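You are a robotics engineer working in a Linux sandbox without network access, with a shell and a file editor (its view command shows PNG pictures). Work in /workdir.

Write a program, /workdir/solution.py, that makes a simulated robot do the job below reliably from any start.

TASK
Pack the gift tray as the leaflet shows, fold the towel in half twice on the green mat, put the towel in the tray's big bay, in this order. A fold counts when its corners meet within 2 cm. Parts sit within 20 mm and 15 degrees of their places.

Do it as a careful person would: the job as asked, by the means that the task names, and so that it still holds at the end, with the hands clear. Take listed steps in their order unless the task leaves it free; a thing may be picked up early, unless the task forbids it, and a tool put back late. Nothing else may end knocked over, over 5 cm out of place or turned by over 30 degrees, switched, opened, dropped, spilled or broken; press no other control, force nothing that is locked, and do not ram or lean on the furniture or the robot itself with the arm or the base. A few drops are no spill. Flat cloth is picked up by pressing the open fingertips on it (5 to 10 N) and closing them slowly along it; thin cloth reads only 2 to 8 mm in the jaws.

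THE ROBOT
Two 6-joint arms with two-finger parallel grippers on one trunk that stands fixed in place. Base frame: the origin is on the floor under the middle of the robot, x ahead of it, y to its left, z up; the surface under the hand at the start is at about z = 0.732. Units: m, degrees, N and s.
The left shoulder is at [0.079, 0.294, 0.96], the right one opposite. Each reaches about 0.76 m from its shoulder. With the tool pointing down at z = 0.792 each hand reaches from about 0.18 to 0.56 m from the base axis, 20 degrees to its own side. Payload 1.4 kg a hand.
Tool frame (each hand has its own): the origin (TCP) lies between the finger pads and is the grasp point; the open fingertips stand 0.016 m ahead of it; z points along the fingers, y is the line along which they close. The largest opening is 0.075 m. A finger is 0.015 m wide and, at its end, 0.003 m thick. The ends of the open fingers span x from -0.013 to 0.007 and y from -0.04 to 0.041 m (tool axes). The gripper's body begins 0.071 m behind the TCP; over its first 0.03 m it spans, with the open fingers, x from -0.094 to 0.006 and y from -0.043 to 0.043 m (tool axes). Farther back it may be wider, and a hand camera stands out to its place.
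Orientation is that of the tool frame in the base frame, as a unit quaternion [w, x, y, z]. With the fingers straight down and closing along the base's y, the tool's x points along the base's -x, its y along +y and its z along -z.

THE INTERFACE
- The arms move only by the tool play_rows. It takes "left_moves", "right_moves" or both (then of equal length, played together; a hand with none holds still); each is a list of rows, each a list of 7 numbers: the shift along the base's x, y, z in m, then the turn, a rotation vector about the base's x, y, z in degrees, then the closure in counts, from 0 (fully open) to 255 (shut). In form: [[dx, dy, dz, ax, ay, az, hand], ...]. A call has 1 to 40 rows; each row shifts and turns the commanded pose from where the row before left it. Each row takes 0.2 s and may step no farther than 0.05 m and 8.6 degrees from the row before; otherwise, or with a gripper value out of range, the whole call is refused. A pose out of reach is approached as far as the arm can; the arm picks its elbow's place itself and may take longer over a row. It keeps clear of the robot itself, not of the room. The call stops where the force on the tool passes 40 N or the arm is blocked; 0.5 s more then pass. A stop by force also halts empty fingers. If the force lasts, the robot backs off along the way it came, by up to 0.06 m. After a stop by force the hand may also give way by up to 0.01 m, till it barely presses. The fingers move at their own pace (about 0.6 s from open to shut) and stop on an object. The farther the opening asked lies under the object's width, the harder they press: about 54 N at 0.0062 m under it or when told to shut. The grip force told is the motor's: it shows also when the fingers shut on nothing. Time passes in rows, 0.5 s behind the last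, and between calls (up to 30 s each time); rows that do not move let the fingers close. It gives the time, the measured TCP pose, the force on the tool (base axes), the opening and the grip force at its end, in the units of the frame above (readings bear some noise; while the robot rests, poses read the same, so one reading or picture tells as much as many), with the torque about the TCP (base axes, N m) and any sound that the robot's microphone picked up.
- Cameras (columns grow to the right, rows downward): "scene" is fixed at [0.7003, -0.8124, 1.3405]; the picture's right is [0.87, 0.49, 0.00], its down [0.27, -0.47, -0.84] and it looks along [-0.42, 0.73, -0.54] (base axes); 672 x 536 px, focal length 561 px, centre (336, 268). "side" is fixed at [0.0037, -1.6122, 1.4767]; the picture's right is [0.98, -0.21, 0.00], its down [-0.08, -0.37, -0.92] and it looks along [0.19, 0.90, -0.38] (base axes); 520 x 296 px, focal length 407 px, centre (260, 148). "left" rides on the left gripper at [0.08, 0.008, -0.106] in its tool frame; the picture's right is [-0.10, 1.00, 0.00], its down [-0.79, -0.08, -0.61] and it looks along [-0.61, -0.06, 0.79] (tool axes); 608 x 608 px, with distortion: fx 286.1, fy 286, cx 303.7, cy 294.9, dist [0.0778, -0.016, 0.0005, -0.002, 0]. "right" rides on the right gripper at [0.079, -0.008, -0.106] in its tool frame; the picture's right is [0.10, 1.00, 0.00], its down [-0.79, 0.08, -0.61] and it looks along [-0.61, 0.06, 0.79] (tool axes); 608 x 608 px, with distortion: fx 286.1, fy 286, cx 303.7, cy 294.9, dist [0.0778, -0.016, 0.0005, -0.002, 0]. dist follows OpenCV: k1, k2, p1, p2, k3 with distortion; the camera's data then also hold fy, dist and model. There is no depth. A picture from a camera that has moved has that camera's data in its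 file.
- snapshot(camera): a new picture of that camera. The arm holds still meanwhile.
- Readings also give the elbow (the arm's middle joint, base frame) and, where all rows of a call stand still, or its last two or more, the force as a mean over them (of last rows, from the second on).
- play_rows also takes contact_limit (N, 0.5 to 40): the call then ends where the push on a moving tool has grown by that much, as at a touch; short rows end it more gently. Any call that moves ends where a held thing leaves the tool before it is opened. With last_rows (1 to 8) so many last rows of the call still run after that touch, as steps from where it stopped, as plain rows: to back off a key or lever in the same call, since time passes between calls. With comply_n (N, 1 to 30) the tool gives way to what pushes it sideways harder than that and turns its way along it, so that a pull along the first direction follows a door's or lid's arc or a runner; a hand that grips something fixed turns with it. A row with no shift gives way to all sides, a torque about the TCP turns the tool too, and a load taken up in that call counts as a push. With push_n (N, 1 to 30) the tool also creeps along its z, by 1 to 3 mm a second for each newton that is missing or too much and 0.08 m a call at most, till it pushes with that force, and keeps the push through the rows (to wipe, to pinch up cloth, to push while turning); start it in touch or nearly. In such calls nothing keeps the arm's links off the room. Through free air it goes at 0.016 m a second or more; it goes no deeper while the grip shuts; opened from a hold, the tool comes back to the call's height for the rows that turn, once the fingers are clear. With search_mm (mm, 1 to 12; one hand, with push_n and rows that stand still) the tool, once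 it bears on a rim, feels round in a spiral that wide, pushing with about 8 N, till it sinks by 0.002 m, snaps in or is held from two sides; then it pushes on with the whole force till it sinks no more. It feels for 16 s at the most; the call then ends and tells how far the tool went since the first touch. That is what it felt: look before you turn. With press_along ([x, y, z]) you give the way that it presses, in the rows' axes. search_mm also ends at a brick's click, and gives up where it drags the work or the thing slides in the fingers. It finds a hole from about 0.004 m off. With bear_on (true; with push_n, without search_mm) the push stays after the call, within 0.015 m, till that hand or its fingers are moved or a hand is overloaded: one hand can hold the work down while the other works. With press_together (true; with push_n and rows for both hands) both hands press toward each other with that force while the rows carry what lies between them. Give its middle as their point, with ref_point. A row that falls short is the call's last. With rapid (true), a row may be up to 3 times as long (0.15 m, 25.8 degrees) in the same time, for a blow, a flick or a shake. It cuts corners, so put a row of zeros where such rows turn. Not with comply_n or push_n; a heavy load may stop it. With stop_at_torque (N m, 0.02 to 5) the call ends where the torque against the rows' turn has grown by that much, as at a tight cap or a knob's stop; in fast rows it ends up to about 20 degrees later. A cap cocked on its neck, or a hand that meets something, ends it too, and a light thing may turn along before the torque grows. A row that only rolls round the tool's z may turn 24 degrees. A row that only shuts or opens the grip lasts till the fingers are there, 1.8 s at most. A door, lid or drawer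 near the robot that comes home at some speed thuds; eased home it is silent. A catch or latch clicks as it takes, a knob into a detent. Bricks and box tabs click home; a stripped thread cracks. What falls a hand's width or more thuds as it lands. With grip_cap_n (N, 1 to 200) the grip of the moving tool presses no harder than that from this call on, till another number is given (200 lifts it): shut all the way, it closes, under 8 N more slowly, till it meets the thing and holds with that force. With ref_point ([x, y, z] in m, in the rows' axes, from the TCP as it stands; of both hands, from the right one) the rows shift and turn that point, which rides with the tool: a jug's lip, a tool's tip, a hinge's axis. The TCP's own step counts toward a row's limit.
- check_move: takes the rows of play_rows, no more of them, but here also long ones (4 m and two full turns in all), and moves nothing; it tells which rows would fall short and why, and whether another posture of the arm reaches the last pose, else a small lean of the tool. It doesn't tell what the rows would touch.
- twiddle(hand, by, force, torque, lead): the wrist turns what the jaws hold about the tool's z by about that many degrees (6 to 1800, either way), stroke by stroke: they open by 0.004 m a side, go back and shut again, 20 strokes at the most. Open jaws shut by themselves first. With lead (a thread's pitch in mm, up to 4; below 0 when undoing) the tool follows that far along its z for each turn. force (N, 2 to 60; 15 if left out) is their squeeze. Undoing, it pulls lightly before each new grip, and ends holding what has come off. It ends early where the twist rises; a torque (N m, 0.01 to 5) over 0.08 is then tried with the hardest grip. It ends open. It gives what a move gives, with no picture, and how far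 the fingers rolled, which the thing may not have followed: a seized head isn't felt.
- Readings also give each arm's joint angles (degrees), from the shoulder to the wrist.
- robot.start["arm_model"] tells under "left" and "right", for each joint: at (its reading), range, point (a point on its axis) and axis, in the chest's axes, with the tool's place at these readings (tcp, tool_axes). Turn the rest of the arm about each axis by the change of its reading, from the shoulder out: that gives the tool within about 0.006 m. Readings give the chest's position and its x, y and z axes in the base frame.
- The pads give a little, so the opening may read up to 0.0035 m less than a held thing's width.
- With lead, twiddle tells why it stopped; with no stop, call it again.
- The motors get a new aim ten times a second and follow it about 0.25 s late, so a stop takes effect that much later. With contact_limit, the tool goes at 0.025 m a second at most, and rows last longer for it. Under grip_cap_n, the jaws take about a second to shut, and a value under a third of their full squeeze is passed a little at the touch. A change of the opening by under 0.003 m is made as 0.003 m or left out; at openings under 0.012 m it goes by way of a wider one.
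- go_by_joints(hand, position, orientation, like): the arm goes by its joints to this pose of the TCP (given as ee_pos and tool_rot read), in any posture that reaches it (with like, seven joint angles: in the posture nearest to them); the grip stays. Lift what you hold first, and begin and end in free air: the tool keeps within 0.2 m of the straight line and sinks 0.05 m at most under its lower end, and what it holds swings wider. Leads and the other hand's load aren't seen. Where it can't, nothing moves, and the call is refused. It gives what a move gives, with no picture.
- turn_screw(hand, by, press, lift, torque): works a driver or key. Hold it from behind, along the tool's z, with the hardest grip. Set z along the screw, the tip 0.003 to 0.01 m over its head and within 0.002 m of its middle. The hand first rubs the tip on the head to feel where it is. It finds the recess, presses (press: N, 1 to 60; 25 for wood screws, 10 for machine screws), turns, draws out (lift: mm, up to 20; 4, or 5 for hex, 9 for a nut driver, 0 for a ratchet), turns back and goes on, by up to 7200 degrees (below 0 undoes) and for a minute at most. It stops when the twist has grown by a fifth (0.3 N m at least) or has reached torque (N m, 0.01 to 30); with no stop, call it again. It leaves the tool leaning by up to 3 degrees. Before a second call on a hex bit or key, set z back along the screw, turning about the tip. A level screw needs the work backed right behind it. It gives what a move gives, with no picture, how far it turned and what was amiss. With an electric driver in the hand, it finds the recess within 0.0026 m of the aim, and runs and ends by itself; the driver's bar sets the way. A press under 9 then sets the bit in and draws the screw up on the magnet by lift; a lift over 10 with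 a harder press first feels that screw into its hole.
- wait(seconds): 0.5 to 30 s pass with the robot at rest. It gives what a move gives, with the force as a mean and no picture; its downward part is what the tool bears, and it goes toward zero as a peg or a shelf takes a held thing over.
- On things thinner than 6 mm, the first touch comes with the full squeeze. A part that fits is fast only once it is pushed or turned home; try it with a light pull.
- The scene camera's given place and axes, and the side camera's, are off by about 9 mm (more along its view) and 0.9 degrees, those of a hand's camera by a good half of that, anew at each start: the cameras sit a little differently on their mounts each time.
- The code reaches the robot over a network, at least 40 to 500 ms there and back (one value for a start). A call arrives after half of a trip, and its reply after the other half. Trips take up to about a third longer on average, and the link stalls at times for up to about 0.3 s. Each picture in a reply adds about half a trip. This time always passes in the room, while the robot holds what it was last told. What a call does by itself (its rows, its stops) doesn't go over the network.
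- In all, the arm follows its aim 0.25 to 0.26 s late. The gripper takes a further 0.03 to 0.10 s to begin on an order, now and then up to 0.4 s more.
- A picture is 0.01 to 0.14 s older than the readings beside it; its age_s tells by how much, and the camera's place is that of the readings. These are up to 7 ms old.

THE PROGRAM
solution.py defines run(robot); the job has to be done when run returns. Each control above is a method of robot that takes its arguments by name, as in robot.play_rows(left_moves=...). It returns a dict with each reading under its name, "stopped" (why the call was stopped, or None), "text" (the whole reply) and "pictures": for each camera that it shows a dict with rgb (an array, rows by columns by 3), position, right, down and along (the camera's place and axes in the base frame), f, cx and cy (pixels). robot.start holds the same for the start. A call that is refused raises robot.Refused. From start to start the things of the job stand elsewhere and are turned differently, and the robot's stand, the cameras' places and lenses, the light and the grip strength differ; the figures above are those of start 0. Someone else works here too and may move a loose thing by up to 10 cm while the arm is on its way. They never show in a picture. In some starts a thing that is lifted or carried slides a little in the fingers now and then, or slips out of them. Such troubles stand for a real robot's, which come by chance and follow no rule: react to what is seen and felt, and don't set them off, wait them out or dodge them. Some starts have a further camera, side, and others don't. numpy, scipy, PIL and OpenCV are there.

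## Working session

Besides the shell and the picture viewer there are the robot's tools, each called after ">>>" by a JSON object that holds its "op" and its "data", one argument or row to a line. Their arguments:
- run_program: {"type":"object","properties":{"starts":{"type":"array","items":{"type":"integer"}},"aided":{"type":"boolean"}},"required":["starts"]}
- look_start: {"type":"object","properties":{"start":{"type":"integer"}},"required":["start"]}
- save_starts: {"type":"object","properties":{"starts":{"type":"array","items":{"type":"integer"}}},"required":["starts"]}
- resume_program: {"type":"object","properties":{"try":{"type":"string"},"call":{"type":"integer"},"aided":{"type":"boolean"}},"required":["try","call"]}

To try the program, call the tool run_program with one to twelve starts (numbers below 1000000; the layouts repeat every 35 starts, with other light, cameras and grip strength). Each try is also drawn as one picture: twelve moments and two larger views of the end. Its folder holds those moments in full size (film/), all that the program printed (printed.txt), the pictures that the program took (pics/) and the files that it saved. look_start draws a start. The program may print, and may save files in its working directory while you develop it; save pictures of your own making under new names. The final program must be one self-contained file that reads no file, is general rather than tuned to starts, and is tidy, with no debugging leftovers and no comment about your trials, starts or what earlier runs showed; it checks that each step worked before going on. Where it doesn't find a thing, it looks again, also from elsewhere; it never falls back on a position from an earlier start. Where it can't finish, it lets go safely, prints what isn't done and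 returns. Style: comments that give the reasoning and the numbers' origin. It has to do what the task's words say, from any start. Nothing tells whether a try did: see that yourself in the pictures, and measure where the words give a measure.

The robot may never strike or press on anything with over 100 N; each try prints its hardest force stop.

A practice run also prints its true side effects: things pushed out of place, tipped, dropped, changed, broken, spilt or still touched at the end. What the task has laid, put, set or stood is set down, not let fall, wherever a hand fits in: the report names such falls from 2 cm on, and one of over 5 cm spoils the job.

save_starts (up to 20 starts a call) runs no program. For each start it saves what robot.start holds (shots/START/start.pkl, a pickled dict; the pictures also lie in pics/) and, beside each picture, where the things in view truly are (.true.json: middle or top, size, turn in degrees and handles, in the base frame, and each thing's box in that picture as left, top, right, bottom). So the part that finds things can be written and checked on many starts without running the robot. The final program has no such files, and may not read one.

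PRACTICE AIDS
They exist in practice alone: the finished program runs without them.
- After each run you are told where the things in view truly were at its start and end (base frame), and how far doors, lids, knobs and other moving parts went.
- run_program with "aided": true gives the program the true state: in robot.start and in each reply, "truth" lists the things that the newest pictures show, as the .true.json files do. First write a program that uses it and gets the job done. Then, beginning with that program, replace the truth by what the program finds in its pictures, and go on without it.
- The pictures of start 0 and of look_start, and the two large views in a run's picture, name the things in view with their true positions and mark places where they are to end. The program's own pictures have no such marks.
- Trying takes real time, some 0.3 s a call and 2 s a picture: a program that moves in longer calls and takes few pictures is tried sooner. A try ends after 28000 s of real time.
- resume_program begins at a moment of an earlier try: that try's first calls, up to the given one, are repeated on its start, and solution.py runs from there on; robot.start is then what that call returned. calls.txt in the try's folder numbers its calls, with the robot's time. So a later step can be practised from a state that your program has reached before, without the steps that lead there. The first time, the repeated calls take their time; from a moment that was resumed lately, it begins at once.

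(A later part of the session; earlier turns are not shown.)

>>> {"op": "run_program", "data": {
  "starts": [7000,7003,7005,7008,7010,7011,7020,7025],
  "aided": false
}}

```text
start 7000: the program ran to its end; ended at 736 s after 388 calls; force stops 0; side effects: none; picture: runs/051_start7000/film.png
truly, at the start (base frame, m): blue left-foot slide middle [0.274, 0.331, 0.761], turned 97.0 degrees; blue right-foot slide middle [0.293, 0.206, 0.761], turned -92.0 degrees; soap bar middle [0.548, 0.342, 0.743], turned 80.0 degrees; nail brush middle [0.415, 0.308, 0.743], turned -90.0 degrees; bubble bath middle [0.653, 0.123, 0.766], turned -3.0 degrees; towel middle [0.345, -0.064, 0.735], its own corners [[0.22, -0.267, 0.735], [0.482, -0.251, 0.736], [0.464, 0.131, 0.735], [0.202, 0.115, 0.735]], 100% lying open; green mat top [0.345, -0.065, 0.732], turned -90.0 degrees; tray's big bay top [0.345, -0.4, 0.735], turned -90.0 degrees; leaflet middle [0.66, -0.153, 0.863], turned -82.0 degrees; gift tray middle [0.345, -0.49, 0.748], turned -90.0 degrees
truly, at the end (base frame, m): blue left-foot slide middle [0.314, -0.54, 0.766], turned -90.0 degrees; blue right-foot slide middle [0.315, -0.624, 0.766], turned -91.0 degrees; soap bar middle [0.447, -0.533, 0.748], turned -90.0 degrees; nail brush middle [0.445, -0.595, 0.748], turned 90.0 degrees; towel middle [0.348, -0.409, 0.748], its own corners [[0.442, -0.465, 0.738], [0.451, -0.455, 0.743], [0.449, -0.45, 0.748], [0.444, -0.46, 0.755]], 26% lying open; green mat top [0.345, -0.065, 0.732], turned -90.0 degrees; tray's big bay top [0.344, -0.4, 0.735], turned -90.0 degrees; gift tray middle [0.344, -0.49, 0.748], turned -90.0 degrees; small grey right-foot slide middle [0.405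, -0.767, 0.761], turned 93.0 degrees

start 7003: the program ran to its end; ended at 663 s after 354 calls; force stops 0; side effects: none; picture: runs/051_start7003/film.png
truly, at the start (base frame, m): blue left-foot slide middle [0.287, 0.516, 0.761], turned 84.0 degrees; blue right-foot slide middle [0.262, 0.394, 0.761], turned -97.0 degrees; soap bar middle [0.451, 0.461, 0.743], turned -72.0 degrees; nail brush middle [0.482, 0.544, 0.743], turned 82.0 degrees; bubble bath middle [0.586, 0.332, 0.766], turned 44.0 degrees; towel middle [0.345, 0.136, 0.735], its own corners [[0.22, -0.067, 0.735], [0.482, -0.051, 0.736], [0.464, 0.331, 0.735], [0.202, 0.315, 0.735]], 100% lying open; green mat top [0.345, 0.135, 0.732], turned -90.0 degrees; tray's big bay top [0.345, -0.2, 0.735], turned -90.0 degrees; gift tray middle [0.345, -0.29, 0.748], turned -90.0 degrees; leaflet middle [0.669, 0.038, 0.863], turned -99.0 degrees
truly, at the end (base frame, m): blue left-foot slide middle [0.314, -0.34, 0.766], turned -89.0 degrees; blue right-foot slide middle [0.315, -0.421, 0.766], turned -90.0 degrees; soap bar middle [0.448, -0.325, 0.748], turned 90.0 degrees; nail brush middle [0.446, -0.397, 0.748], turned -91.0 degrees; bubble bath middle [0.448, -0.446, 0.771], turned -67.0 degrees; towel middle [0.343, -0.206, 0.748], its own corners [[0.434, -0.257, 0.738], [0.442, -0.255, 0.743], [0.445, -0.256, 0.748], [0.438, -0.262, 0.758]], 27% lying open; green mat top [0.345, 0.135, 0.732], turned -90.0 degrees; tray's big bay top [0.345, -0.198, 0.735], turned -90.0 degrees; gift tray middle [0.345, -0.288, 0.748], turned -90.0 degrees; small grey right-foot slide middle [0.405, -0.567, 0.761], turned 93.0 degrees; yellow tie head middle [0.289, -0.701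, 0.737], turned -101.0 degrees; small yellow left-foot slide middle [0.402, -0.756, 0.762], turned 90.0 degrees

start 7005: the program ran to its end; ended at 774 s after 382 calls; force stops 0; side effects: none; picture: runs/051_start7005/film.png
truly, at the start (base frame, m): blue left-foot slide middle [0.434, 0.485, 0.761], turned 65.0 degrees; blue right-foot slide middle [0.355, 0.348, 0.761], turned -92.0 degrees; soap bar middle [0.64, 0.414, 0.743], turned 170.0 degrees; nail brush middle [0.671, 0.498, 0.743], turned 59.0 degrees; bubble bath middle [0.566, 0.337, 0.766], turned -60.0 degrees; towel middle [0.445, 0.086, 0.735], its own corners [[0.32, -0.117, 0.735], [0.582, -0.101, 0.736], [0.564, 0.281, 0.735], [0.302, 0.265, 0.735]], 100% lying open; green mat top [0.445, 0.085, 0.732], turned -90.0 degrees; tray's big bay top [0.445, -0.25, 0.735], turned -90.0 degrees; gift tray middle [0.445, -0.34, 0.748], turned -90.0 degrees
truly, at the end (base frame, m): blue left-foot slide middle [0.416, -0.393, 0.766], turned -92.0 degrees; blue right-foot slide middle [0.419, -0.478, 0.766], turned -92.0 degrees; soap bar middle [0.548, -0.377, 0.748], turned 89.0 degrees; nail brush middle [0.547, -0.449, 0.748], turned -90.0 degrees; bubble bath middle [0.549, -0.499, 0.771], turned -166.0 degrees; towel middle [0.443, -0.253, 0.748], its own corners [[0.527, -0.314, 0.738], [0.536, -0.309, 0.74], [0.542, -0.307, 0.745], [0.534, -0.317, 0.755]], 26% lying open; green mat top [0.445, 0.085, 0.732], turned -90.0 degrees; tray's big bay top [0.445, -0.25, 0.735], turned -90.0 degrees; gift tray middle [0.445, -0.34, 0.748], turned -90.0 degrees; small grey right-foot slide middle [0.505, -0.617, 0.761], turned 93.0 degrees; yellow tie head middle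 [0.389, -0.751, 0.737], turned -101.0 degrees

start 7008: the program ran to its end; ended at 806 s after 416 calls; force stops 0; side effects: none; picture: runs/051_start7008/film.png
truly, at the start (base frame, m): blue left-foot slide middle [0.284, 0.321, 0.761], turned 87.0 degrees; blue right-foot slide middle [0.272, 0.201, 0.761], turned -81.0 degrees; soap bar middle [0.454, 0.225, 0.743], turned -102.0 degrees; nail brush middle [0.459, 0.33, 0.743], turned 126.0 degrees; bubble bath middle [0.559, 0.279, 0.766], turned -118.0 degrees; towel middle [0.345, -0.064, 0.735], its own corners [[0.22, -0.267, 0.735], [0.482, -0.251, 0.736], [0.464, 0.131, 0.735], [0.202, 0.115, 0.735]], 100% lying open; green mat top [0.345, -0.065, 0.732], turned -90.0 degrees; tray's big bay top [0.345, -0.4, 0.735], turned -90.0 degrees; leaflet middle [0.652, -0.179, 0.863], turned -94.0 degrees; gift tray middle [0.345, -0.49, 0.748], turned -90.0 degrees
truly, at the end (base frame, m): blue left-foot slide middle [0.314, -0.542, 0.766], turned -93.0 degrees; blue right-foot slide middle [0.315, -0.622, 0.766], turned -90.0 degrees; soap bar middle [0.447, -0.536, 0.748], turned 90.0 degrees; nail brush middle [0.446, -0.598, 0.748], turned -89.0 degrees; bubble bath middle [0.448, -0.647, 0.771], turned 93.0 degrees; towel middle [0.345, -0.406, 0.748], its own corners [[0.436, -0.46, 0.738], [0.445, -0.459, 0.743], [0.444, -0.461, 0.749], [0.436, -0.466, 0.757]], 26% lying open; green mat top [0.345, -0.065, 0.732], turned -90.0 degrees; tray's big bay top [0.345, -0.4, 0.735], turned -90.0 degrees; gift tray middle [0.345, -0.49, 0.748], turned -90.0 degrees; small grey right-foot slide middle [0.405, -0.767, 0.761], turned 93.0 degrees

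start 7010: the program ran to its end; ended at 796 s after 368 calls; force stops 0; side effects: none; picture: runs/051_start7010/film.png
truly, at the start (base frame, m): blue left-foot slide middle [0.286, 0.369, 0.761], turned -124.0 degrees; blue right-foot slide middle [0.329, 0.203, 0.761], turned -86.0 degrees; soap bar middle [0.615, 0.219, 0.743], turned -51.0 degrees; nail brush middle [0.439, 0.337, 0.743], turned 28.0 degrees; bubble bath middle [0.596, 0.344, 0.766], turned 105.0 degrees; towel middle [0.395, -0.064, 0.735], its own corners [[0.27, -0.267, 0.735], [0.532, -0.251, 0.736], [0.514, 0.131, 0.735], [0.252, 0.115, 0.735]], 100% lying open; green mat top [0.395, -0.065, 0.732], turned -90.0 degrees; tray's big bay top [0.395, -0.4, 0.735], turned -90.0 degrees; gift tray middle [0.395, -0.49, 0.748], turned -90.0 degrees
truly, at the end (base frame, m): blue left-foot slide middle [0.364, -0.539, 0.766], turned -91.0 degrees; blue right-foot slide middle [0.369, -0.622, 0.766], turned -90.0 degrees; soap bar middle [0.499, -0.527, 0.748], turned -92.0 degrees; nail brush middle [0.495, -0.598, 0.748], turned -91.0 degrees; bubble bath middle [0.498, -0.65, 0.771], turned -35.0 degrees; towel middle [0.395, -0.403, 0.748], its own corners [[0.483, -0.458, 0.738], [0.492, -0.456, 0.743], [0.496, -0.455, 0.748], [0.488, -0.463, 0.754]], 26% lying open; green mat top [0.395, -0.065, 0.732], turned -90.0 degrees; tray's big bay top [0.395, -0.399, 0.735], turned -90.0 degrees; gift tray middle [0.395, -0.489, 0.748], turned -90.0 degrees; small grey right-foot slide middle [0.455, -0.767, 0.761], turned 93.0 degrees

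start 7011: the program ran to its end; ended at 749 s after 389 calls; force stops 0; side effects: none; picture: runs/051_start7011/film.png
truly, at the start (base frame, m): blue left-foot slide middle [0.257, 0.421, 0.761], turned 81.0 degrees; blue right-foot slide middle [0.264, 0.292, 0.761], turned -89.0 degrees; soap bar middle [0.614, 0.186, 0.743], turned -132.0 degrees; nail brush middle [0.473, 0.488, 0.743], turned 85.0 degrees; bubble bath middle [0.472, 0.283, 0.766], turned 113.0 degrees; towel middle [0.345, 0.036, 0.735], its own corners [[0.22, -0.167, 0.735], [0.482, -0.151, 0.736], [0.464, 0.231, 0.735], [0.202, 0.215, 0.735]], 100% lying open; green mat top [0.345, 0.035, 0.732], turned -90.0 degrees; tray's big bay top [0.345, -0.3, 0.735], turned -90.0 degrees; leaflet middle [0.634, -0.143, 0.863], turned -97.0 degrees; gift tray middle [0.345, -0.39, 0.748], turned -90.0 degrees
truly, at the end (base frame, m): blue left-foot slide middle [0.318, -0.441, 0.766], turned -89.0 degrees; blue right-foot slide middle [0.316, -0.524, 0.766], turned -92.0 degrees; soap bar middle [0.447, -0.427, 0.748], turned 88.0 degrees; nail brush middle [0.446, -0.498, 0.748], turned -91.0 degrees; bubble bath middle [0.445, -0.548, 0.771], turned -1.0 degrees; towel middle [0.35, -0.311, 0.748], its own corners [[0.444, -0.366, 0.738], [0.453, -0.359, 0.744], [0.449, -0.358, 0.749], [0.444, -0.365, 0.756]], 26% lying open; green mat top [0.345, 0.035, 0.732], turned -90.0 degrees; tray's big bay top [0.345, -0.3, 0.735], turned -90.0 degrees; gift tray middle [0.345, -0.39, 0.748], turned -90.0 degrees; small grey right-foot slide middle [0.405, -0.667, 0.761], turned 93.0 degrees

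start 7020: the program ran to its end; ended at 779 s after 366 calls; force stops 0; side effects: none; picture: runs/051_start7020/film.png
truly, at the start (base frame, m): blue left-foot slide middle [0.397, 0.309, 0.761], turned 87.0 degrees; blue right-foot slide middle [0.356, 0.19, 0.761], turned -92.0 degrees; soap bar middle [0.749, 0.242, 0.743], turned -20.0 degrees; nail brush middle [0.407, 0.39, 0.743], turned 1.0 degrees; bubble bath middle [0.552, 0.246, 0.766], turned -85.0 degrees; towel middle [0.445, -0.064, 0.735], its own corners [[0.32, -0.267, 0.735], [0.582, -0.251, 0.736], [0.564, 0.131, 0.735], [0.302, 0.115, 0.735]], 100% lying open; green mat top [0.445, -0.065, 0.732], turned -90.0 degrees; tray's big bay top [0.445, -0.4, 0.735], turned -90.0 degrees; leaflet middle [0.75, -0.166, 0.863], turned -96.0 degrees
truly, at the end (base frame, m): blue left-foot slide middle [0.417, -0.542, 0.766], turned -92.0 degrees; blue right-foot slide middle [0.418, -0.621, 0.766], turned -88.0 degrees; soap bar middle [0.546, -0.526, 0.748], turned -90.0 degrees; nail brush middle [0.546, -0.598, 0.748], turned -90.0 degrees; bubble bath middle [0.547, -0.646, 0.771], turned 175.0 degrees; towel middle [0.445, -0.403, 0.748], its own corners [[0.531, -0.46, 0.738], [0.539, -0.461, 0.742], [0.544, -0.46, 0.747], [0.537, -0.462, 0.759]], 26% lying open; green mat top [0.445, -0.065, 0.732], turned -90.0 degrees; tray's big bay top [0.445, -0.399, 0.735], turned -90.0 degrees; gift tray middle [0.445, -0.489, 0.748], turned -90.0 degrees

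start 7025: the program ran to its end; ended at 905 s after 407 calls; force stops 0; side effects: none; picture: runs/051_start7025/film.png
truly, at the start (base frame, m): blue left-foot slide middle [0.415, 0.348, 0.761], turned 84.0 degrees; blue right-foot slide middle [0.442, 0.204, 0.761], turned -92.0 degrees; soap bar middle [0.669, 0.177, 0.743], turned -6.0 degrees; nail brush middle [0.578, 0.324, 0.743], turned -62.0 degrees; bubble bath middle [0.65, 0.267, 0.766], turned 36.0 degrees; towel middle [0.445, -0.064, 0.735], its own corners [[0.32, -0.267, 0.735], [0.582, -0.251, 0.736], [0.564, 0.131, 0.735], [0.302, 0.115, 0.735]], 100% lying open; green mat top [0.445, -0.065, 0.732], turned -90.0 degrees; tray's big bay top [0.445, -0.4, 0.735], turned -90.0 degrees
truly, at the end (base frame, m): blue left-foot slide middle [0.418, -0.543, 0.766], turned -92.0 degrees; blue right-foot slide middle [0.419, -0.624, 0.766], turned -89.0 degrees; soap bar middle [0.548, -0.527, 0.748], turned -95.0 degrees; nail brush middle [0.544, -0.596, 0.748], turned -91.0 degrees; bubble bath middle [0.546, -0.646, 0.771], turned -49.0 degrees; towel middle [0.448, -0.398, 0.748], its own corners [[0.537, -0.451, 0.738], [0.548, -0.447, 0.739], [0.542, -0.464, 0.744], [0.542, -0.45, 0.754]], 27% lying open; green mat top [0.445, -0.065, 0.732], turned -90.0 degrees; tray's big bay top [0.445, -0.4, 0.735], turned -90.0 degrees; gift tray middle [0.445, -0.49, 0.748], turned -90.0 degrees
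```

View /workdir/runs/051_start7000/film.png

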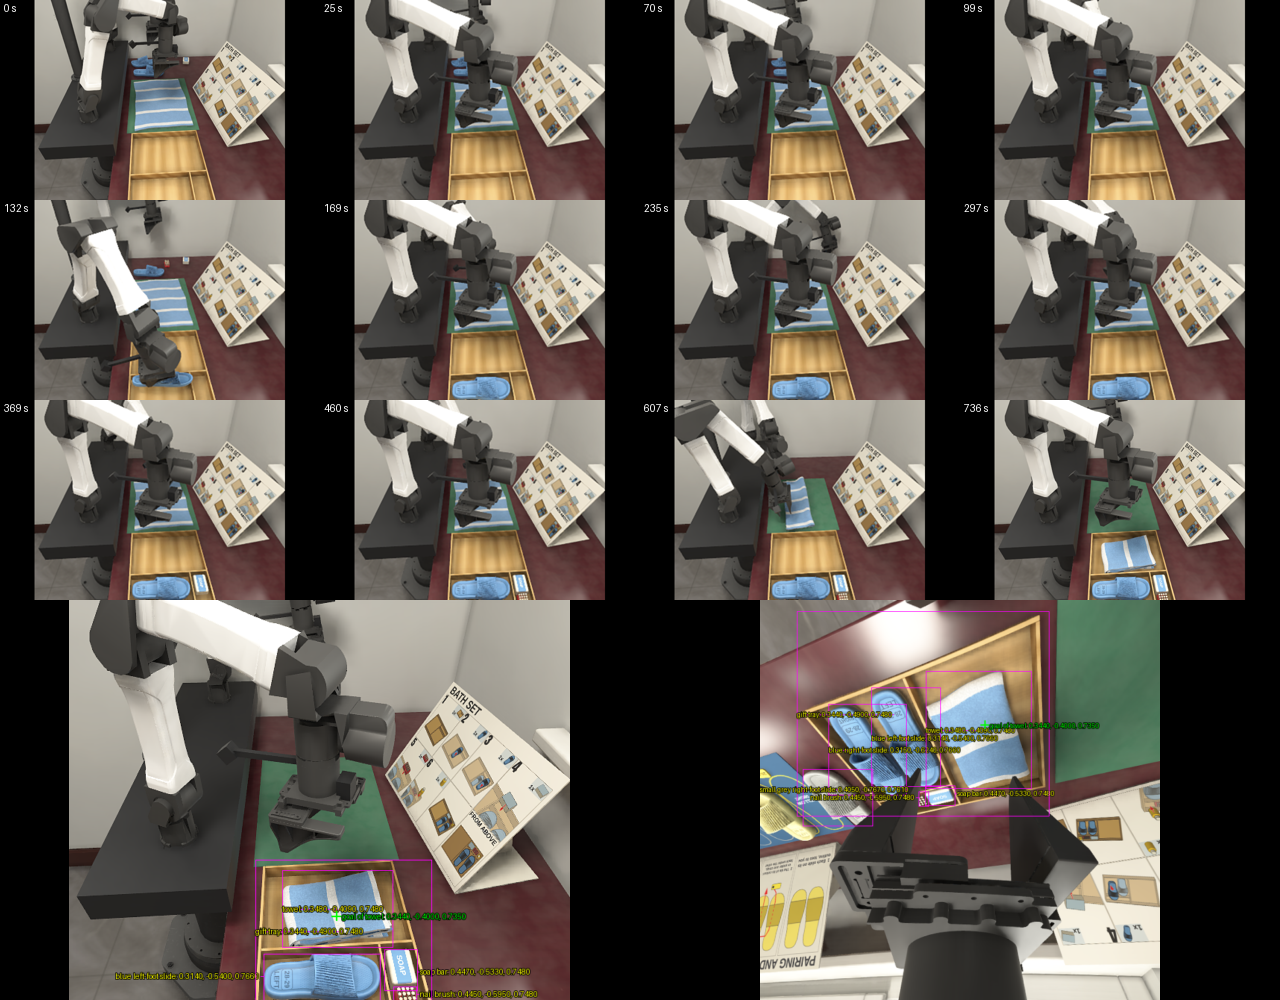

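```bash
cd /workdir; for d in runs/051_start*; do echo "$d: $(wc -c < $d/printed.txt) bytes: $(head -c 300 $d/printed.txt)"; done; ls runs/051_start7000; ls runs/051_start7000/film
```

```text
runs/051_start7000: 0 bytes: 
runs/051_start7003: 0 bytes: 
runs/051_start7005: 0 bytes: 
runs/051_start7008: 0 bytes: 
runs/051_start7010: 0 bytes: 
runs/051_start7011: 0 bytes: 
runs/051_start7020: 0 bytes: 
runs/051_start7025: 0 bytes: 
calls.txt
film
film.png
pics
printed.txt
solution.py
00_0s.png
01_25s.png
02_70s.png
03_99s.png
04_132s.png
05_169s.png
06_235s.png
07_297s.png
08_369s.png
09_460s.png
10_607s.png
11_736s.png
```

```bash
cd /workdir; cat dev/t_u.py; ls runs/051_start7000/pics | grep png | tail -50 | tr '\n' ' '
```

```text
import glob, cv2, numpy as np, os, sys
fs=sorted(glob.glob(f'/workdir/runs/{sys.argv[1]}/pics/*.png'))
a,b=int(sys.argv[2]),int(sys.argv[3]); fs=fs[a:b] if b else fs[a:]
S=int(sys.argv[4]) if len(sys.argv)>4 else 380; C=1520//S; ims=[]
for f in fs:
    im=cv2.resize(cv2.imread(f)[:440],(S,S*440//608),interpolation=cv2.INTER_AREA); cv2.putText(im,os.path.basename(f),(4,16),0,0.5,(0,255,255),1); ims.append(im)
while len(ims)%C: ims.append(np.zeros_like(ims[0]))
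cv2.imwrite('/workdir/pics/m.png',np.vstack([np.hstack(ims[i:i+C]) for i in range(0,len(ims),C)]))
182_right.png 192_right.png 196_left.png 199_right.png 202_right.png 209_right.png 212_right.png 220_right.png 222_right.png 226_left.png 230_left.png 236_left.png 240_left.png 243_left.png 250_left.png 254_right.png 257_right.png 262_right.png 266_right.png 277_right.png 280_right.png 284_left.png 288_left.png 295_left.png 299_left.png 302_left.png 310_left.png 313_right.png 315_right.png 321_right.png 324_right.png 332_right.png 335_right.png 337_right.png 340_left.png 343_right.png 347_left.png 350_right.png 352_left.png 364_right.png 365_left.png 376_left.png 379_right.png 382_left.png 394_left.png 407_left.png 410_right.png 412_right.png 423_right.png 433_right.png 
```

```bash
cd /workdir; python3 dev/t_u.py 051_start7000 -20 0
```

```text
(no output)
```

View /workdir/pics/m.png

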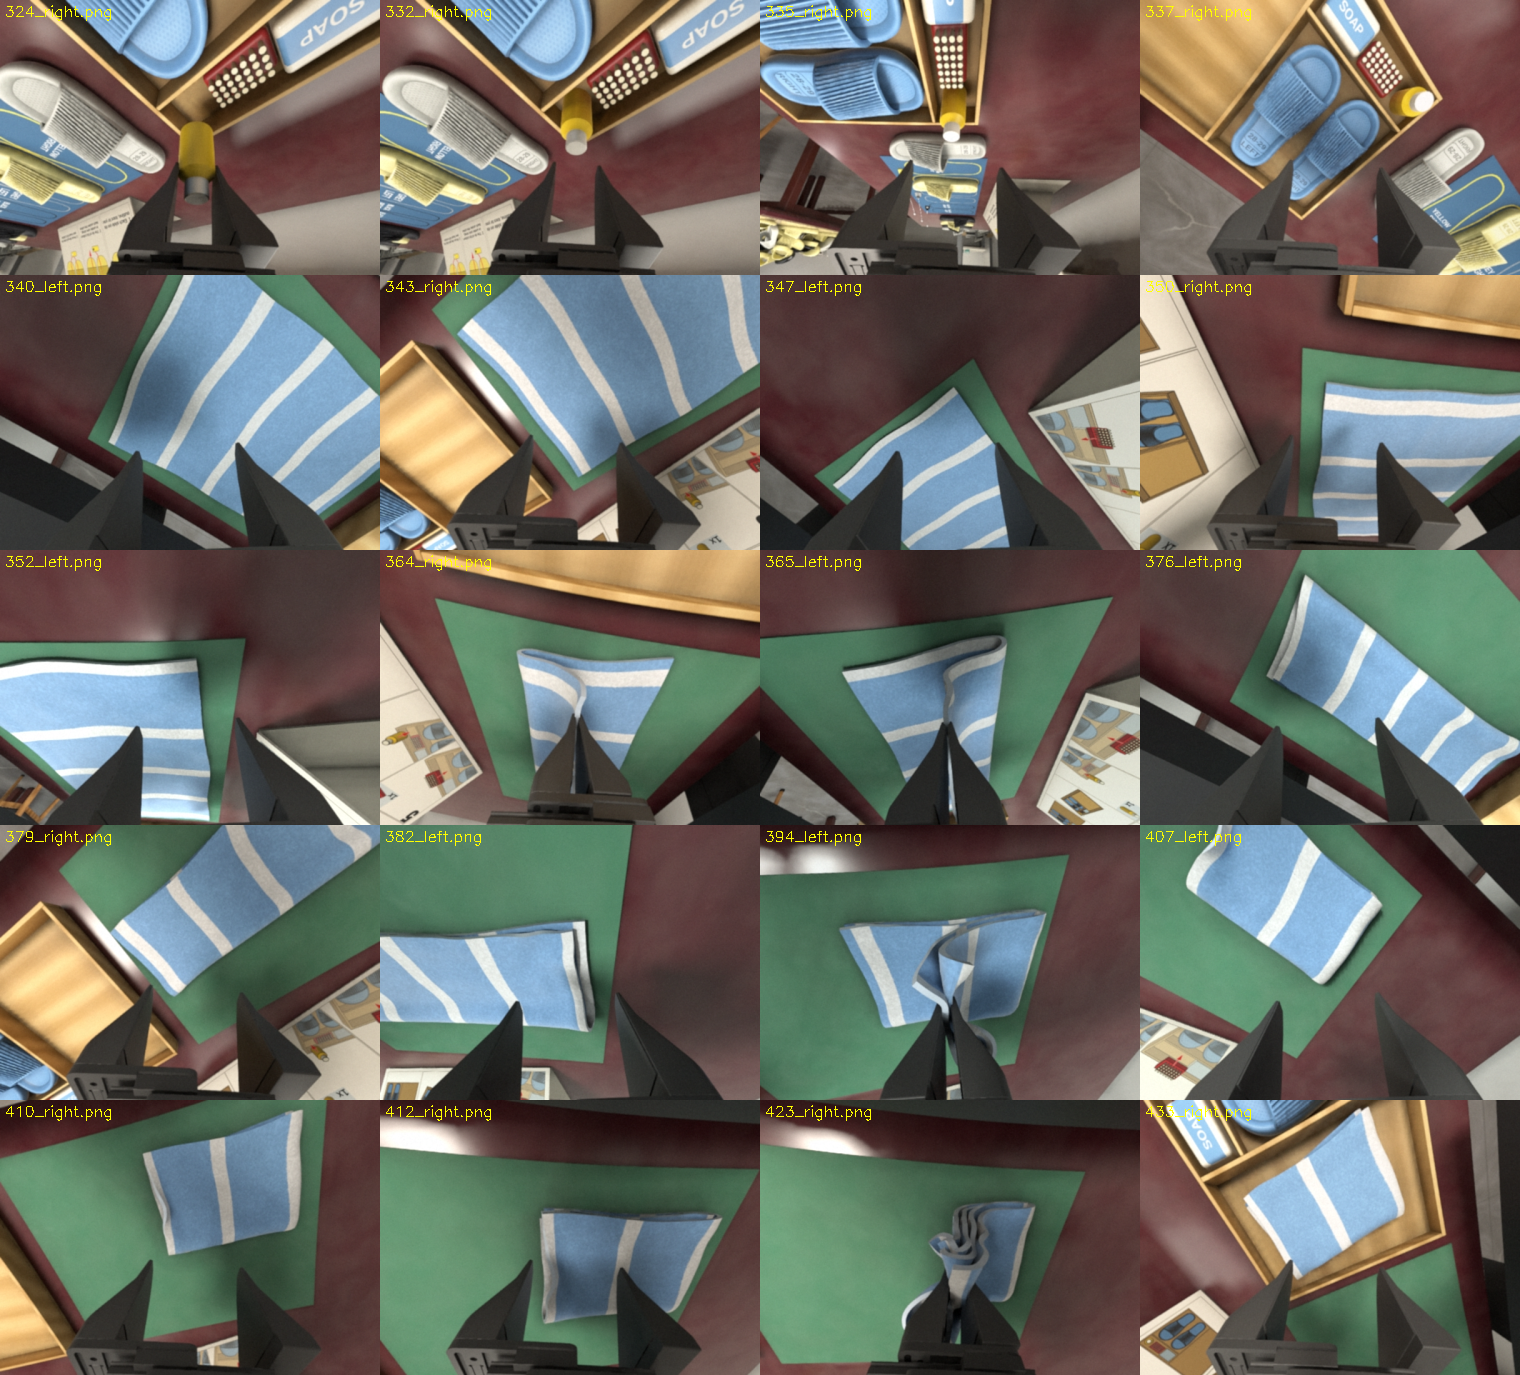

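>>> {"op": "run_program", "data": {
  "starts": [7037,7042,7047,7059,7068,7069,7053,7056],
  "aided": false
}}

```text
start 7037: the program ran to its end; ended at 868 s after 403 calls; force stops 0; side effects: none; picture: runs/052_start7037/film.png
truly, at the start (base frame, m): blue left-foot slide middle [0.411, 0.398, 0.761], turned -91.0 degrees; blue right-foot slide middle [0.313, 0.289, 0.761], turned 97.0 degrees; soap bar middle [0.608, 0.268, 0.743], turned -153.0 degrees; nail brush middle [0.447, 0.243, 0.743], turned -88.0 degrees; bubble bath middle [0.596, 0.179, 0.766], turned -93.0 degrees; towel middle [0.395, -0.014, 0.735], its own corners [[0.27, -0.217, 0.735], [0.532, -0.201, 0.736], [0.514, 0.181, 0.735], [0.252, 0.165, 0.735]], 100% lying open; green mat top [0.395, -0.015, 0.732], turned -90.0 degrees; tray's big bay top [0.395, -0.35, 0.735], turned -90.0 degrees
truly, at the end (base frame, m): blue left-foot slide middle [0.364, -0.488, 0.766], turned -89.0 degrees; blue right-foot slide middle [0.365, -0.572, 0.766], turned -90.0 degrees; soap bar middle [0.497, -0.483, 0.748], turned 91.0 degrees; nail brush middle [0.496, -0.543, 0.748], turned 91.0 degrees; bubble bath middle [0.497, -0.596, 0.771], turned 177.0 degrees; towel middle [0.394, -0.353, 0.748], its own corners [[0.488, -0.403, 0.738], [0.497, -0.402, 0.743], [0.495, -0.402, 0.749], [0.489, -0.407, 0.756]], 26% lying open; green mat top [0.395, -0.015, 0.732], turned -90.0 degrees; tray's big bay top [0.394, -0.349, 0.735], turned -90.0 degrees; gift tray middle [0.394, -0.439, 0.748], turned -90.0 degrees; small grey right-foot slide middle [0.455, -0.717, 0.761], turned 93.0 degrees; leaflet middle [0.675, -0.299, 0.863], turned -91.0 degrees

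start 7042: the program ran to its end; ended at 865 s after 384 calls; force stops 0; side effects: none; picture: runs/052_start7042/film.png
truly, at the start (base frame, m): blue left-foot slide middle [0.39, 0.355, 0.761], turned 88.0 degrees; blue right-foot slide middle [0.369, 0.239, 0.761], turned -93.0 degrees; soap bar middle [0.673, 0.227, 0.743], turned 135.0 degrees; nail brush middle [0.395, 0.442, 0.743], turned 90.0 degrees; bubble bath middle [0.683, 0.145, 0.766], turned 74.0 degrees; towel middle [0.445, -0.014, 0.735], its own corners [[0.32, -0.217, 0.735], [0.582, -0.201, 0.736], [0.564, 0.181, 0.735], [0.302, 0.165, 0.735]], 100% lying open; green mat top [0.445, -0.015, 0.732], turned -90.0 degrees; tray's big bay top [0.445, -0.35, 0.735], turned -90.0 degrees
truly, at the end (base frame, m): blue left-foot slide middle [0.419, -0.491, 0.766], turned -88.0 degrees; blue right-foot slide middle [0.42, -0.573, 0.766], turned -91.0 degrees; soap bar middle [0.547, -0.477, 0.748], turned 87.0 degrees; nail brush middle [0.546, -0.548, 0.748], turned -91.0 degrees; bubble bath middle [0.548, -0.599, 0.771], turned -35.0 degrees; towel middle [0.446, -0.358, 0.748], its own corners [[0.538, -0.411, 0.738], [0.547, -0.411, 0.743], [0.547, -0.408, 0.749], [0.54, -0.409, 0.755]], 26% lying open; green mat top [0.445, -0.015, 0.732], turned -90.0 degrees; tray's big bay top [0.445, -0.35, 0.735], turned -90.0 degrees; gift tray middle [0.445, -0.44, 0.748], turned -90.0 degrees; small grey right-foot slide middle [0.505, -0.717, 0.761], turned 93.0 degrees

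start 7047: the program ran to its end; ended at 918 s after 434 calls; force stops 0; side effects: none; picture: runs/052_start7047/film.png
truly, at the start (base frame, m): blue left-foot slide middle [0.348, 0.516, 0.761], turned 93.0 degrees; blue right-foot slide middle [0.324, 0.412, 0.761], turned -93.0 degrees; soap bar middle [0.616, 0.398, 0.743], turned 55.0 degrees; nail brush middle [0.633, 0.548, 0.743], turned -110.0 degrees; bubble bath middle [0.354, 0.597, 0.766], turned 131.0 degrees; towel middle [0.395, 0.136, 0.735], its own corners [[0.27, -0.067, 0.735], [0.532, -0.051, 0.736], [0.514, 0.331, 0.735], [0.252, 0.315, 0.735]], 100% lying open; green mat top [0.395, 0.135, 0.732], turned -90.0 degrees; tray's big bay top [0.395, -0.2, 0.735], turned -90.0 degrees; gift tray middle [0.395, -0.29, 0.748], turned -90.0 degrees
truly, at the end (base frame, m): blue left-foot slide middle [0.365, -0.34, 0.766], turned -90.0 degrees; blue right-foot slide middle [0.366, -0.423, 0.766], turned -89.0 degrees; soap bar middle [0.497, -0.326, 0.748], turned -91.0 degrees; nail brush middle [0.497, -0.399, 0.748], turned 89.0 degrees; bubble bath middle [0.498, -0.449, 0.771], turned -63.0 degrees; towel middle [0.394, -0.204, 0.748], its own corners [[0.484, -0.259, 0.738], [0.492, -0.258, 0.742], [0.492, -0.257, 0.748], [0.487, -0.262, 0.755]], 26% lying open; green mat top [0.395, 0.135, 0.732], turned -90.0 degrees; tray's big bay top [0.395, -0.199, 0.735], turned -90.0 degrees; gift tray middle [0.395, -0.289, 0.748], turned -90.0 degrees; small grey right-foot slide middle [0.455, -0.567, 0.761], turned 93.0 degrees; yellow tie head middle [0.339, -0.701, 0.737], turned -101.0 degrees; small yellow left-foot slide middle [0.452, -0.756, 0.762], turned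 90.0 degrees

start 7059: the program ran to its end; ended at 712 s after 369 calls; force stops 0; side effects: none; picture: runs/052_start7059/film.png
truly, at the start (base frame, m): blue left-foot slide middle [0.633, 0.442, 0.761], turned -68.0 degrees; blue right-foot slide middle [0.33, 0.44, 0.761], turned -90.0 degrees; soap bar middle [0.684, 0.592, 0.743], turned -115.0 degrees; nail brush middle [0.537, 0.55, 0.743], turned 170.0 degrees; bubble bath middle [0.323, 0.541, 0.766], turned -174.0 degrees; towel middle [0.395, 0.136, 0.735], its own corners [[0.27, -0.067, 0.735], [0.532, -0.05, 0.736], [0.514, 0.331, 0.735], [0.252, 0.315, 0.735]], 100% lying open; green mat top [0.395, 0.135, 0.732], turned -90.0 degrees; tray's big bay top [0.395, -0.2, 0.735], turned -90.0 degrees; gift tray middle [0.395, -0.29, 0.748], turned -90.0 degrees
truly, at the end (base frame, m): blue left-foot slide middle [0.365, -0.341, 0.766], turned -90.0 degrees; blue right-foot slide middle [0.365, -0.424, 0.766], turned -91.0 degrees; soap bar middle [0.497, -0.327, 0.748], turned 89.0 degrees; nail brush middle [0.497, -0.399, 0.748], turned 88.0 degrees; bubble bath middle [0.498, -0.449, 0.771], turned 30.0 degrees; towel middle [0.397, -0.204, 0.748], its own corners [[0.494, -0.254, 0.738], [0.5, -0.251, 0.744], [0.496, -0.254, 0.749], [0.49, -0.259, 0.756]], 26% lying open; green mat top [0.395, 0.135, 0.732], turned -90.0 degrees; tray's big bay top [0.395, -0.199, 0.735], turned -90.0 degrees; gift tray middle [0.395, -0.289, 0.748], turned -90.0 degrees; small grey right-foot slide middle [0.455, -0.567, 0.761], turned 93.0 degrees; yellow tie head middle [0.34, -0.701, 0.737], turned -101.0 degrees; small yellow left-foot slide middle [0.452, -0.756, 0.762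], turned 90.0 degrees

start 7068: the program ran to its end; ended at 785 s after 440 calls; force stops 0; side effects: none; picture: runs/052_start7068/film.png
truly, at the start (base frame, m): blue left-foot slide middle [0.29, 0.541, 0.761], turned 73.0 degrees; blue right-foot slide middle [0.291, 0.409, 0.761], turned -99.0 degrees; soap bar middle [0.463, 0.465, 0.743], turned -29.0 degrees; nail brush middle [0.443, 0.558, 0.743], turned 134.0 degrees; bubble bath middle [0.607, 0.301, 0.766], turned 58.0 degrees; towel middle [0.345, 0.136, 0.735], its own corners [[0.22, -0.067, 0.735], [0.482, -0.051, 0.736], [0.464, 0.331, 0.735], [0.202, 0.315, 0.735]], 100% lying open; green mat top [0.345, 0.135, 0.732], turned -90.0 degrees; tray's big bay top [0.345, -0.2, 0.735], turned -90.0 degrees; gift tray middle [0.345, -0.29, 0.748], turned -90.0 degrees
truly, at the end (base frame, m): blue left-foot slide middle [0.315, -0.34, 0.766], turned -91.0 degrees; blue right-foot slide middle [0.316, -0.423, 0.766], turned -91.0 degrees; soap bar middle [0.449, -0.325, 0.748], turned -92.0 degrees; nail brush middle [0.446, -0.397, 0.748], turned 89.0 degrees; bubble bath middle [0.446, -0.447, 0.771], turned -31.0 degrees; towel middle [0.346, -0.21, 0.748], its own corners [[0.442, -0.254, 0.738], [0.45, -0.256, 0.743], [0.447, -0.258, 0.749], [0.44, -0.267, 0.757]], 26% lying open; green mat top [0.345, 0.135, 0.732], turned -90.0 degrees; tray's big bay top [0.345, -0.199, 0.735], turned -90.0 degrees; gift tray middle [0.345, -0.289, 0.748], turned -90.0 degrees; small grey right-foot slide middle [0.405, -0.567, 0.761], turned 93.0 degrees; yellow tie head middle [0.289, -0.701, 0.737], turned -101.0 degrees; small yellow left-foot slide middle [0.402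, -0.756, 0.762], turned 90.0 degrees

start 7069: the program ran to its end; ended at 679 s after 365 calls; force stops 0; side effects: none; picture: runs/052_start7069/film.png
truly, at the start (base frame, m): blue left-foot slide middle [0.303, 0.414, 0.761], turned 122.0 degrees; blue right-foot slide middle [0.256, 0.241, 0.761], turned -93.0 degrees; soap bar middle [0.559, 0.107, 0.743], turned -62.0 degrees; nail brush middle [0.562, 0.425, 0.743], turned -52.0 degrees; bubble bath middle [0.486, 0.342, 0.766], turned -27.0 degrees; towel middle [0.345, -0.014, 0.735], its own corners [[0.22, -0.217, 0.735], [0.482, -0.201, 0.736], [0.464, 0.181, 0.735], [0.202, 0.165, 0.735]], 100% lying open; green mat top [0.345, -0.015, 0.732], turned -90.0 degrees; tray's big bay top [0.345, -0.35, 0.735], turned -90.0 degrees; leaflet middle [0.638, -0.316, 0.863], turned -87.0 degrees; gift tray middle [0.345, -0.44, 0.748], turned -90.0 degrees
truly, at the end (base frame, m): blue left-foot slide middle [0.315, -0.492, 0.766], turned -91.0 degrees; blue right-foot slide middle [0.317, -0.575, 0.766], turned -91.0 degrees; soap bar middle [0.449, -0.486, 0.748], turned -89.0 degrees; nail brush middle [0.446, -0.546, 0.748], turned 90.0 degrees; bubble bath middle [0.446, -0.596, 0.771], turned -167.0 degrees; towel middle [0.343, -0.351, 0.748], its own corners [[0.434, -0.403, 0.738], [0.442, -0.405, 0.743], [0.442, -0.398, 0.748], [0.435, -0.414, 0.757]], 26% lying open; green mat top [0.345, -0.015, 0.732], turned -90.0 degrees; tray's big bay top [0.345, -0.35, 0.735], turned -90.0 degrees; gift tray middle [0.345, -0.44, 0.748], turned -90.0 degrees; small grey right-foot slide middle [0.405, -0.717, 0.761], turned 93.0 degrees; leaflet middle [0.638, -0.316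, 0.863], turned -87.0 degrees

start 7053: the program ran to its end; ended at 715 s after 360 calls; force stops 0; side effects: none; picture: runs/052_start7053/film.png
truly, at the start (base frame, m): blue left-foot slide middle [0.394, 0.346, 0.761], turned 86.0 degrees; blue right-foot slide middle [0.356, 0.216, 0.761], turned -96.0 degrees; soap bar middle [0.546, 0.339, 0.743], turned -1.0 degrees; nail brush middle [0.614, 0.243, 0.743], turned -143.0 degrees; bubble bath middle [0.521, 0.237, 0.766], turned -169.0 degrees; towel middle [0.445, -0.064, 0.735], its own corners [[0.32, -0.267, 0.735], [0.582, -0.251, 0.736], [0.564, 0.131, 0.735], [0.302, 0.115, 0.735]], 100% lying open; green mat top [0.445, -0.065, 0.732], turned -90.0 degrees; tray's big bay top [0.445, -0.4, 0.735], turned -90.0 degrees
truly, at the end (base frame, m): blue left-foot slide middle [0.415, -0.541, 0.766], turned -94.0 degrees; blue right-foot slide middle [0.414, -0.625, 0.766], turned -91.0 degrees; soap bar middle [0.545, -0.529, 0.748], turned -95.0 degrees; nail brush middle [0.545, -0.599, 0.748], turned 87.0 degrees; bubble bath middle [0.546, -0.649, 0.771], turned 87.0 degrees; towel middle [0.446, -0.405, 0.748], its own corners [[0.542, -0.455, 0.738], [0.551, -0.452, 0.743], [0.548, -0.451, 0.749], [0.541, -0.455, 0.756]], 26% lying open; green mat top [0.445, -0.065, 0.732], turned -90.0 degrees; tray's big bay top [0.444, -0.4, 0.735], turned -90.0 degrees; gift tray middle [0.444, -0.49, 0.748], turned -90.0 degrees

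start 7056: the program ran to its end; ended at 831 s after 401 calls; force stops 0; side effects: none; picture: runs/052_start7056/film.png
truly, at the start (base frame, m): blue left-foot slide middle [0.415, 0.349, 0.761], turned 88.0 degrees; blue right-foot slide middle [0.435, 0.25, 0.761], turned -92.0 degrees; soap bar middle [0.756, 0.206, 0.743], turned -59.0 degrees; nail brush middle [0.648, 0.307, 0.743], turned 73.0 degrees; bubble bath middle [0.357, 0.434, 0.766], turned 175.0 degrees; towel middle [0.495, -0.014, 0.735], its own corners [[0.37, -0.217, 0.735], [0.632, -0.201, 0.736], [0.614, 0.181, 0.735], [0.352, 0.165, 0.735]], 100% lying open; green mat top [0.495, -0.015, 0.732], turned -90.0 degrees; tray's big bay top [0.495, -0.35, 0.735], turned -90.0 degrees
truly, at the end (base frame, m): blue left-foot slide middle [0.465, -0.491, 0.766], turned -91.0 degrees; blue right-foot slide middle [0.464, -0.571, 0.766], turned -90.0 degrees; soap bar middle [0.595, -0.48, 0.748], turned -95.0 degrees; nail brush middle [0.594, -0.55, 0.748], turned 88.0 degrees; bubble bath middle [0.598, -0.6, 0.771], turned -17.0 degrees; towel middle [0.497, -0.359, 0.748], its own corners [[0.592, -0.408, 0.738], [0.602, -0.405, 0.742], [0.6, -0.4, 0.748], [0.595, -0.403, 0.756]], 26% lying open; green mat top [0.495, -0.015, 0.732], turned -90.0 degrees; tray's big bay top [0.493, -0.349, 0.735], turned -90.0 degrees; gift tray middle [0.493, -0.439, 0.748], turned -90.0 degrees
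```

```bash
cd /workdir; md5sum solution.py runs/05[12]_*/solution.py | awk '{print $1}' | sort | uniq -c
cat > /tmp/chk.py <<'E'
import itertools, numpy as np
# tray, L, R, soap, brush, bottle (x,y,yaw), towel middle, corners
D={
7000:((344,-490),(314,-540,-90),(315,-624,-91),(447,-533,-90),(445,-595,90),None,[(442,-465,738),(451,-455,743),(449,-450,748),(444,-460,755)]),
7003:((345,-288),(314,-340,-89),(315,-421,-90),(448,-325,90),(446,-397,-91),(448,-446),[(434,-257,738),(442,-255,743),(445,-256,748),(438,-262,758)]),
7005:((445,-340),(416,-393,-92),(419,-478,-92),(548,-377,89),(547,-449,-90),(549,-499),[(527,-314,738),(536,-309,740),(542,-307,745),(534,-317,755)]),
7008:((345,-490),(314,-542,-93),(315,-622,-90),(447,-536,90),(446,-598,-89),(448,-647),[(436,-460,738),(445,-459,743),(444,-461,749),(436,-466,757)]),
7010:((395,-489),(364,-539,-91),(369,-622,-90),(499,-527,-92),(495,-598,-91),(498,-650),[(483,-458,738),(492,-456,743),(496,-455,748),(488,-463,754)]),
7011:((345,-390),(318,-441,-89),(316,-524,-92),(447,-427,88),(446,-498,-91),(445,-548),[(444,-366,738),(453,-359,744),(449,-358,749),(444,-365,756)]),
7020:((445,-489),(417,-542,-92),(418,-621,-88),(546,-526,-90),(546,-598,-90),(547,-646),[(531,-460,738),(539,-461,742),(544,-460,747),(537,-462,759)]),
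7025:((445,-490),(418,-543,-92),(419,-624,-89),(548,-527,-95),(544,-596,-91),(546,-646),[(537,-451,738),(548,-447,739),(542,-464,744),(542,-450,754)]),
7037:((394,-439),(364,-488,-89),(365,-572,-90),(497,-483,91),(496,-543,91),(497,-596),[(488,-403,738),(497,-402,743),(495,-402,749),(489,-407,756)]),
7042:((445,-440),(419,-491,-88),(420,-573,-91),(547,-477,87),(546,-548,-91),(548,-599),[(538,-411,738),(547,-411,743),(547,-408,749),(540,-409,755)]),
7047:((395,-289),(365,-340,-90),(366,-423,-89),(497,-326,-91),(497,-399,89),(498,-449),[(484,-259,738),(492,-258,742),(492,-257,748),(487,-262,755)]),
7059:((395,-289),(365,-341,-90),(365,-424,-91),(497,-327,89),(497,-399,88),(498,-449),[(494,-254,738),(500,-251,744),(496,-254,749),(490,-259,756)]),
7068:((345,-289),(315,-340,-91),(316,-423,-91),(449,-325,-92),(446,-397,89),(446,-447),[(442,-254,738),(450,-256,743),(447,-258,749),(440,-267,757)]),
7069:((345,-440),(315,-492,-91),(317,-575,-91),(449,-486,-89),(446,-546,90),(446,-596),[(434,-403,738),(442,-405,743),(442,-398,748),(435,-414,757)]),
7053:((444,-490),(415,-541,-94),(414,-625,-91),(545,-529,-95),(545,-599,87),(546,-649),[(542,-455,738),(551,-452,743),(548,-451,749),(541,-455,756)]),
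7056:((493,-439),(465,-491,-91),(464,-571,-90),(595,-480,-95),(594,-550,88),(598,-600),[(592,-408,738),(602,-405,742),(600,-400,748),(595,-403,756)]),
}
O=[(-30,-52),(-30,-138),(102,-41),(102,-108),(102,-161)]
for k,v in D.items():
    t=np.array(v[0]); off=[np.hypot(*(np.array(p[:2])-t-o)) for p,o in zip(v[1:6],O) if p]
    yaw=max(abs(abs(p[2])-90) for p in v[1:5])
    c=np.array(v[6],float)
    s2=max(np.linalg.norm((a-b)[:2]) for a,b in itertools.combinations(c,2))
    s3=max(np.linalg.norm(a-b) for a,b in itertools.combinations(c,2))
    print(k,'part off %.0f mm, yaw %d, corners level %.1f, with height %.1f'%(max(off),yaw,s2,s3))
E
python3 /tmp/chk.py; cat runs/05[12]_*/printed.txt | wc -c; head -5 runs/052_start7068/calls.txt | cut -c1-220; grep -h -i -o -E "stopp?ed[^;|]{0,70}|left the[^;|]{0,40}|thud[^;|]{0,30}" runs/05[12]_*/calls.txt | sed 's/[0-9.]\+/N/g' | sort | uniq -c | sort -rn | head
```

```text
     17 dc09152820b1e04a51efcee6a98f3df5
7000 part off 4 mm, yaw 1, corners level 16.6, with height 19.3
7003 part off 5 mm, yaw 1, corners level 11.0, with height 21.0
7005 part off 4 mm, yaw 2, corners level 16.6, with height 18.6
7008 part off 6 mm, yaw 3, corners level 11.4, with height 19.9
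7010 part off 6 mm, yaw 2, corners level 13.3, with height 17.5
7011 part off 4 mm, yaw 2, corners level 11.4, with height 18.0
7020 part off 7 mm, yaw 2, corners level 13.0, with height 21.9
7025 part off 6 mm, yaw 5, corners level 18.0, with height 18.7
7037 part off 5 mm, yaw 1, corners level 9.4, with height 18.5
7042 part off 7 mm, yaw 3, corners level 9.5, with height 17.2
7047 part off 4 mm, yaw 1, corners level 8.2, with height 17.5
7059 part off 3 mm, yaw 2, corners level 12.8, with height 19.1
7068 part off 5 mm, yaw 2, corners level 14.9, with height 23.1
7069 part off 5 mm, yaw 1, corners level 17.5, with height 22.0
7053 part off 3 mm, yaw 5, corners level 10.4, with height 18.0
7056 part off 6 mm, yaw 5, corners level 11.3, with height 18.9
0
1 3.8 s play_rows
2 5.5 s play_rows
3 7.5 s play_rows
4 7.6 s snapshot
5 9.7 s play_rows
```

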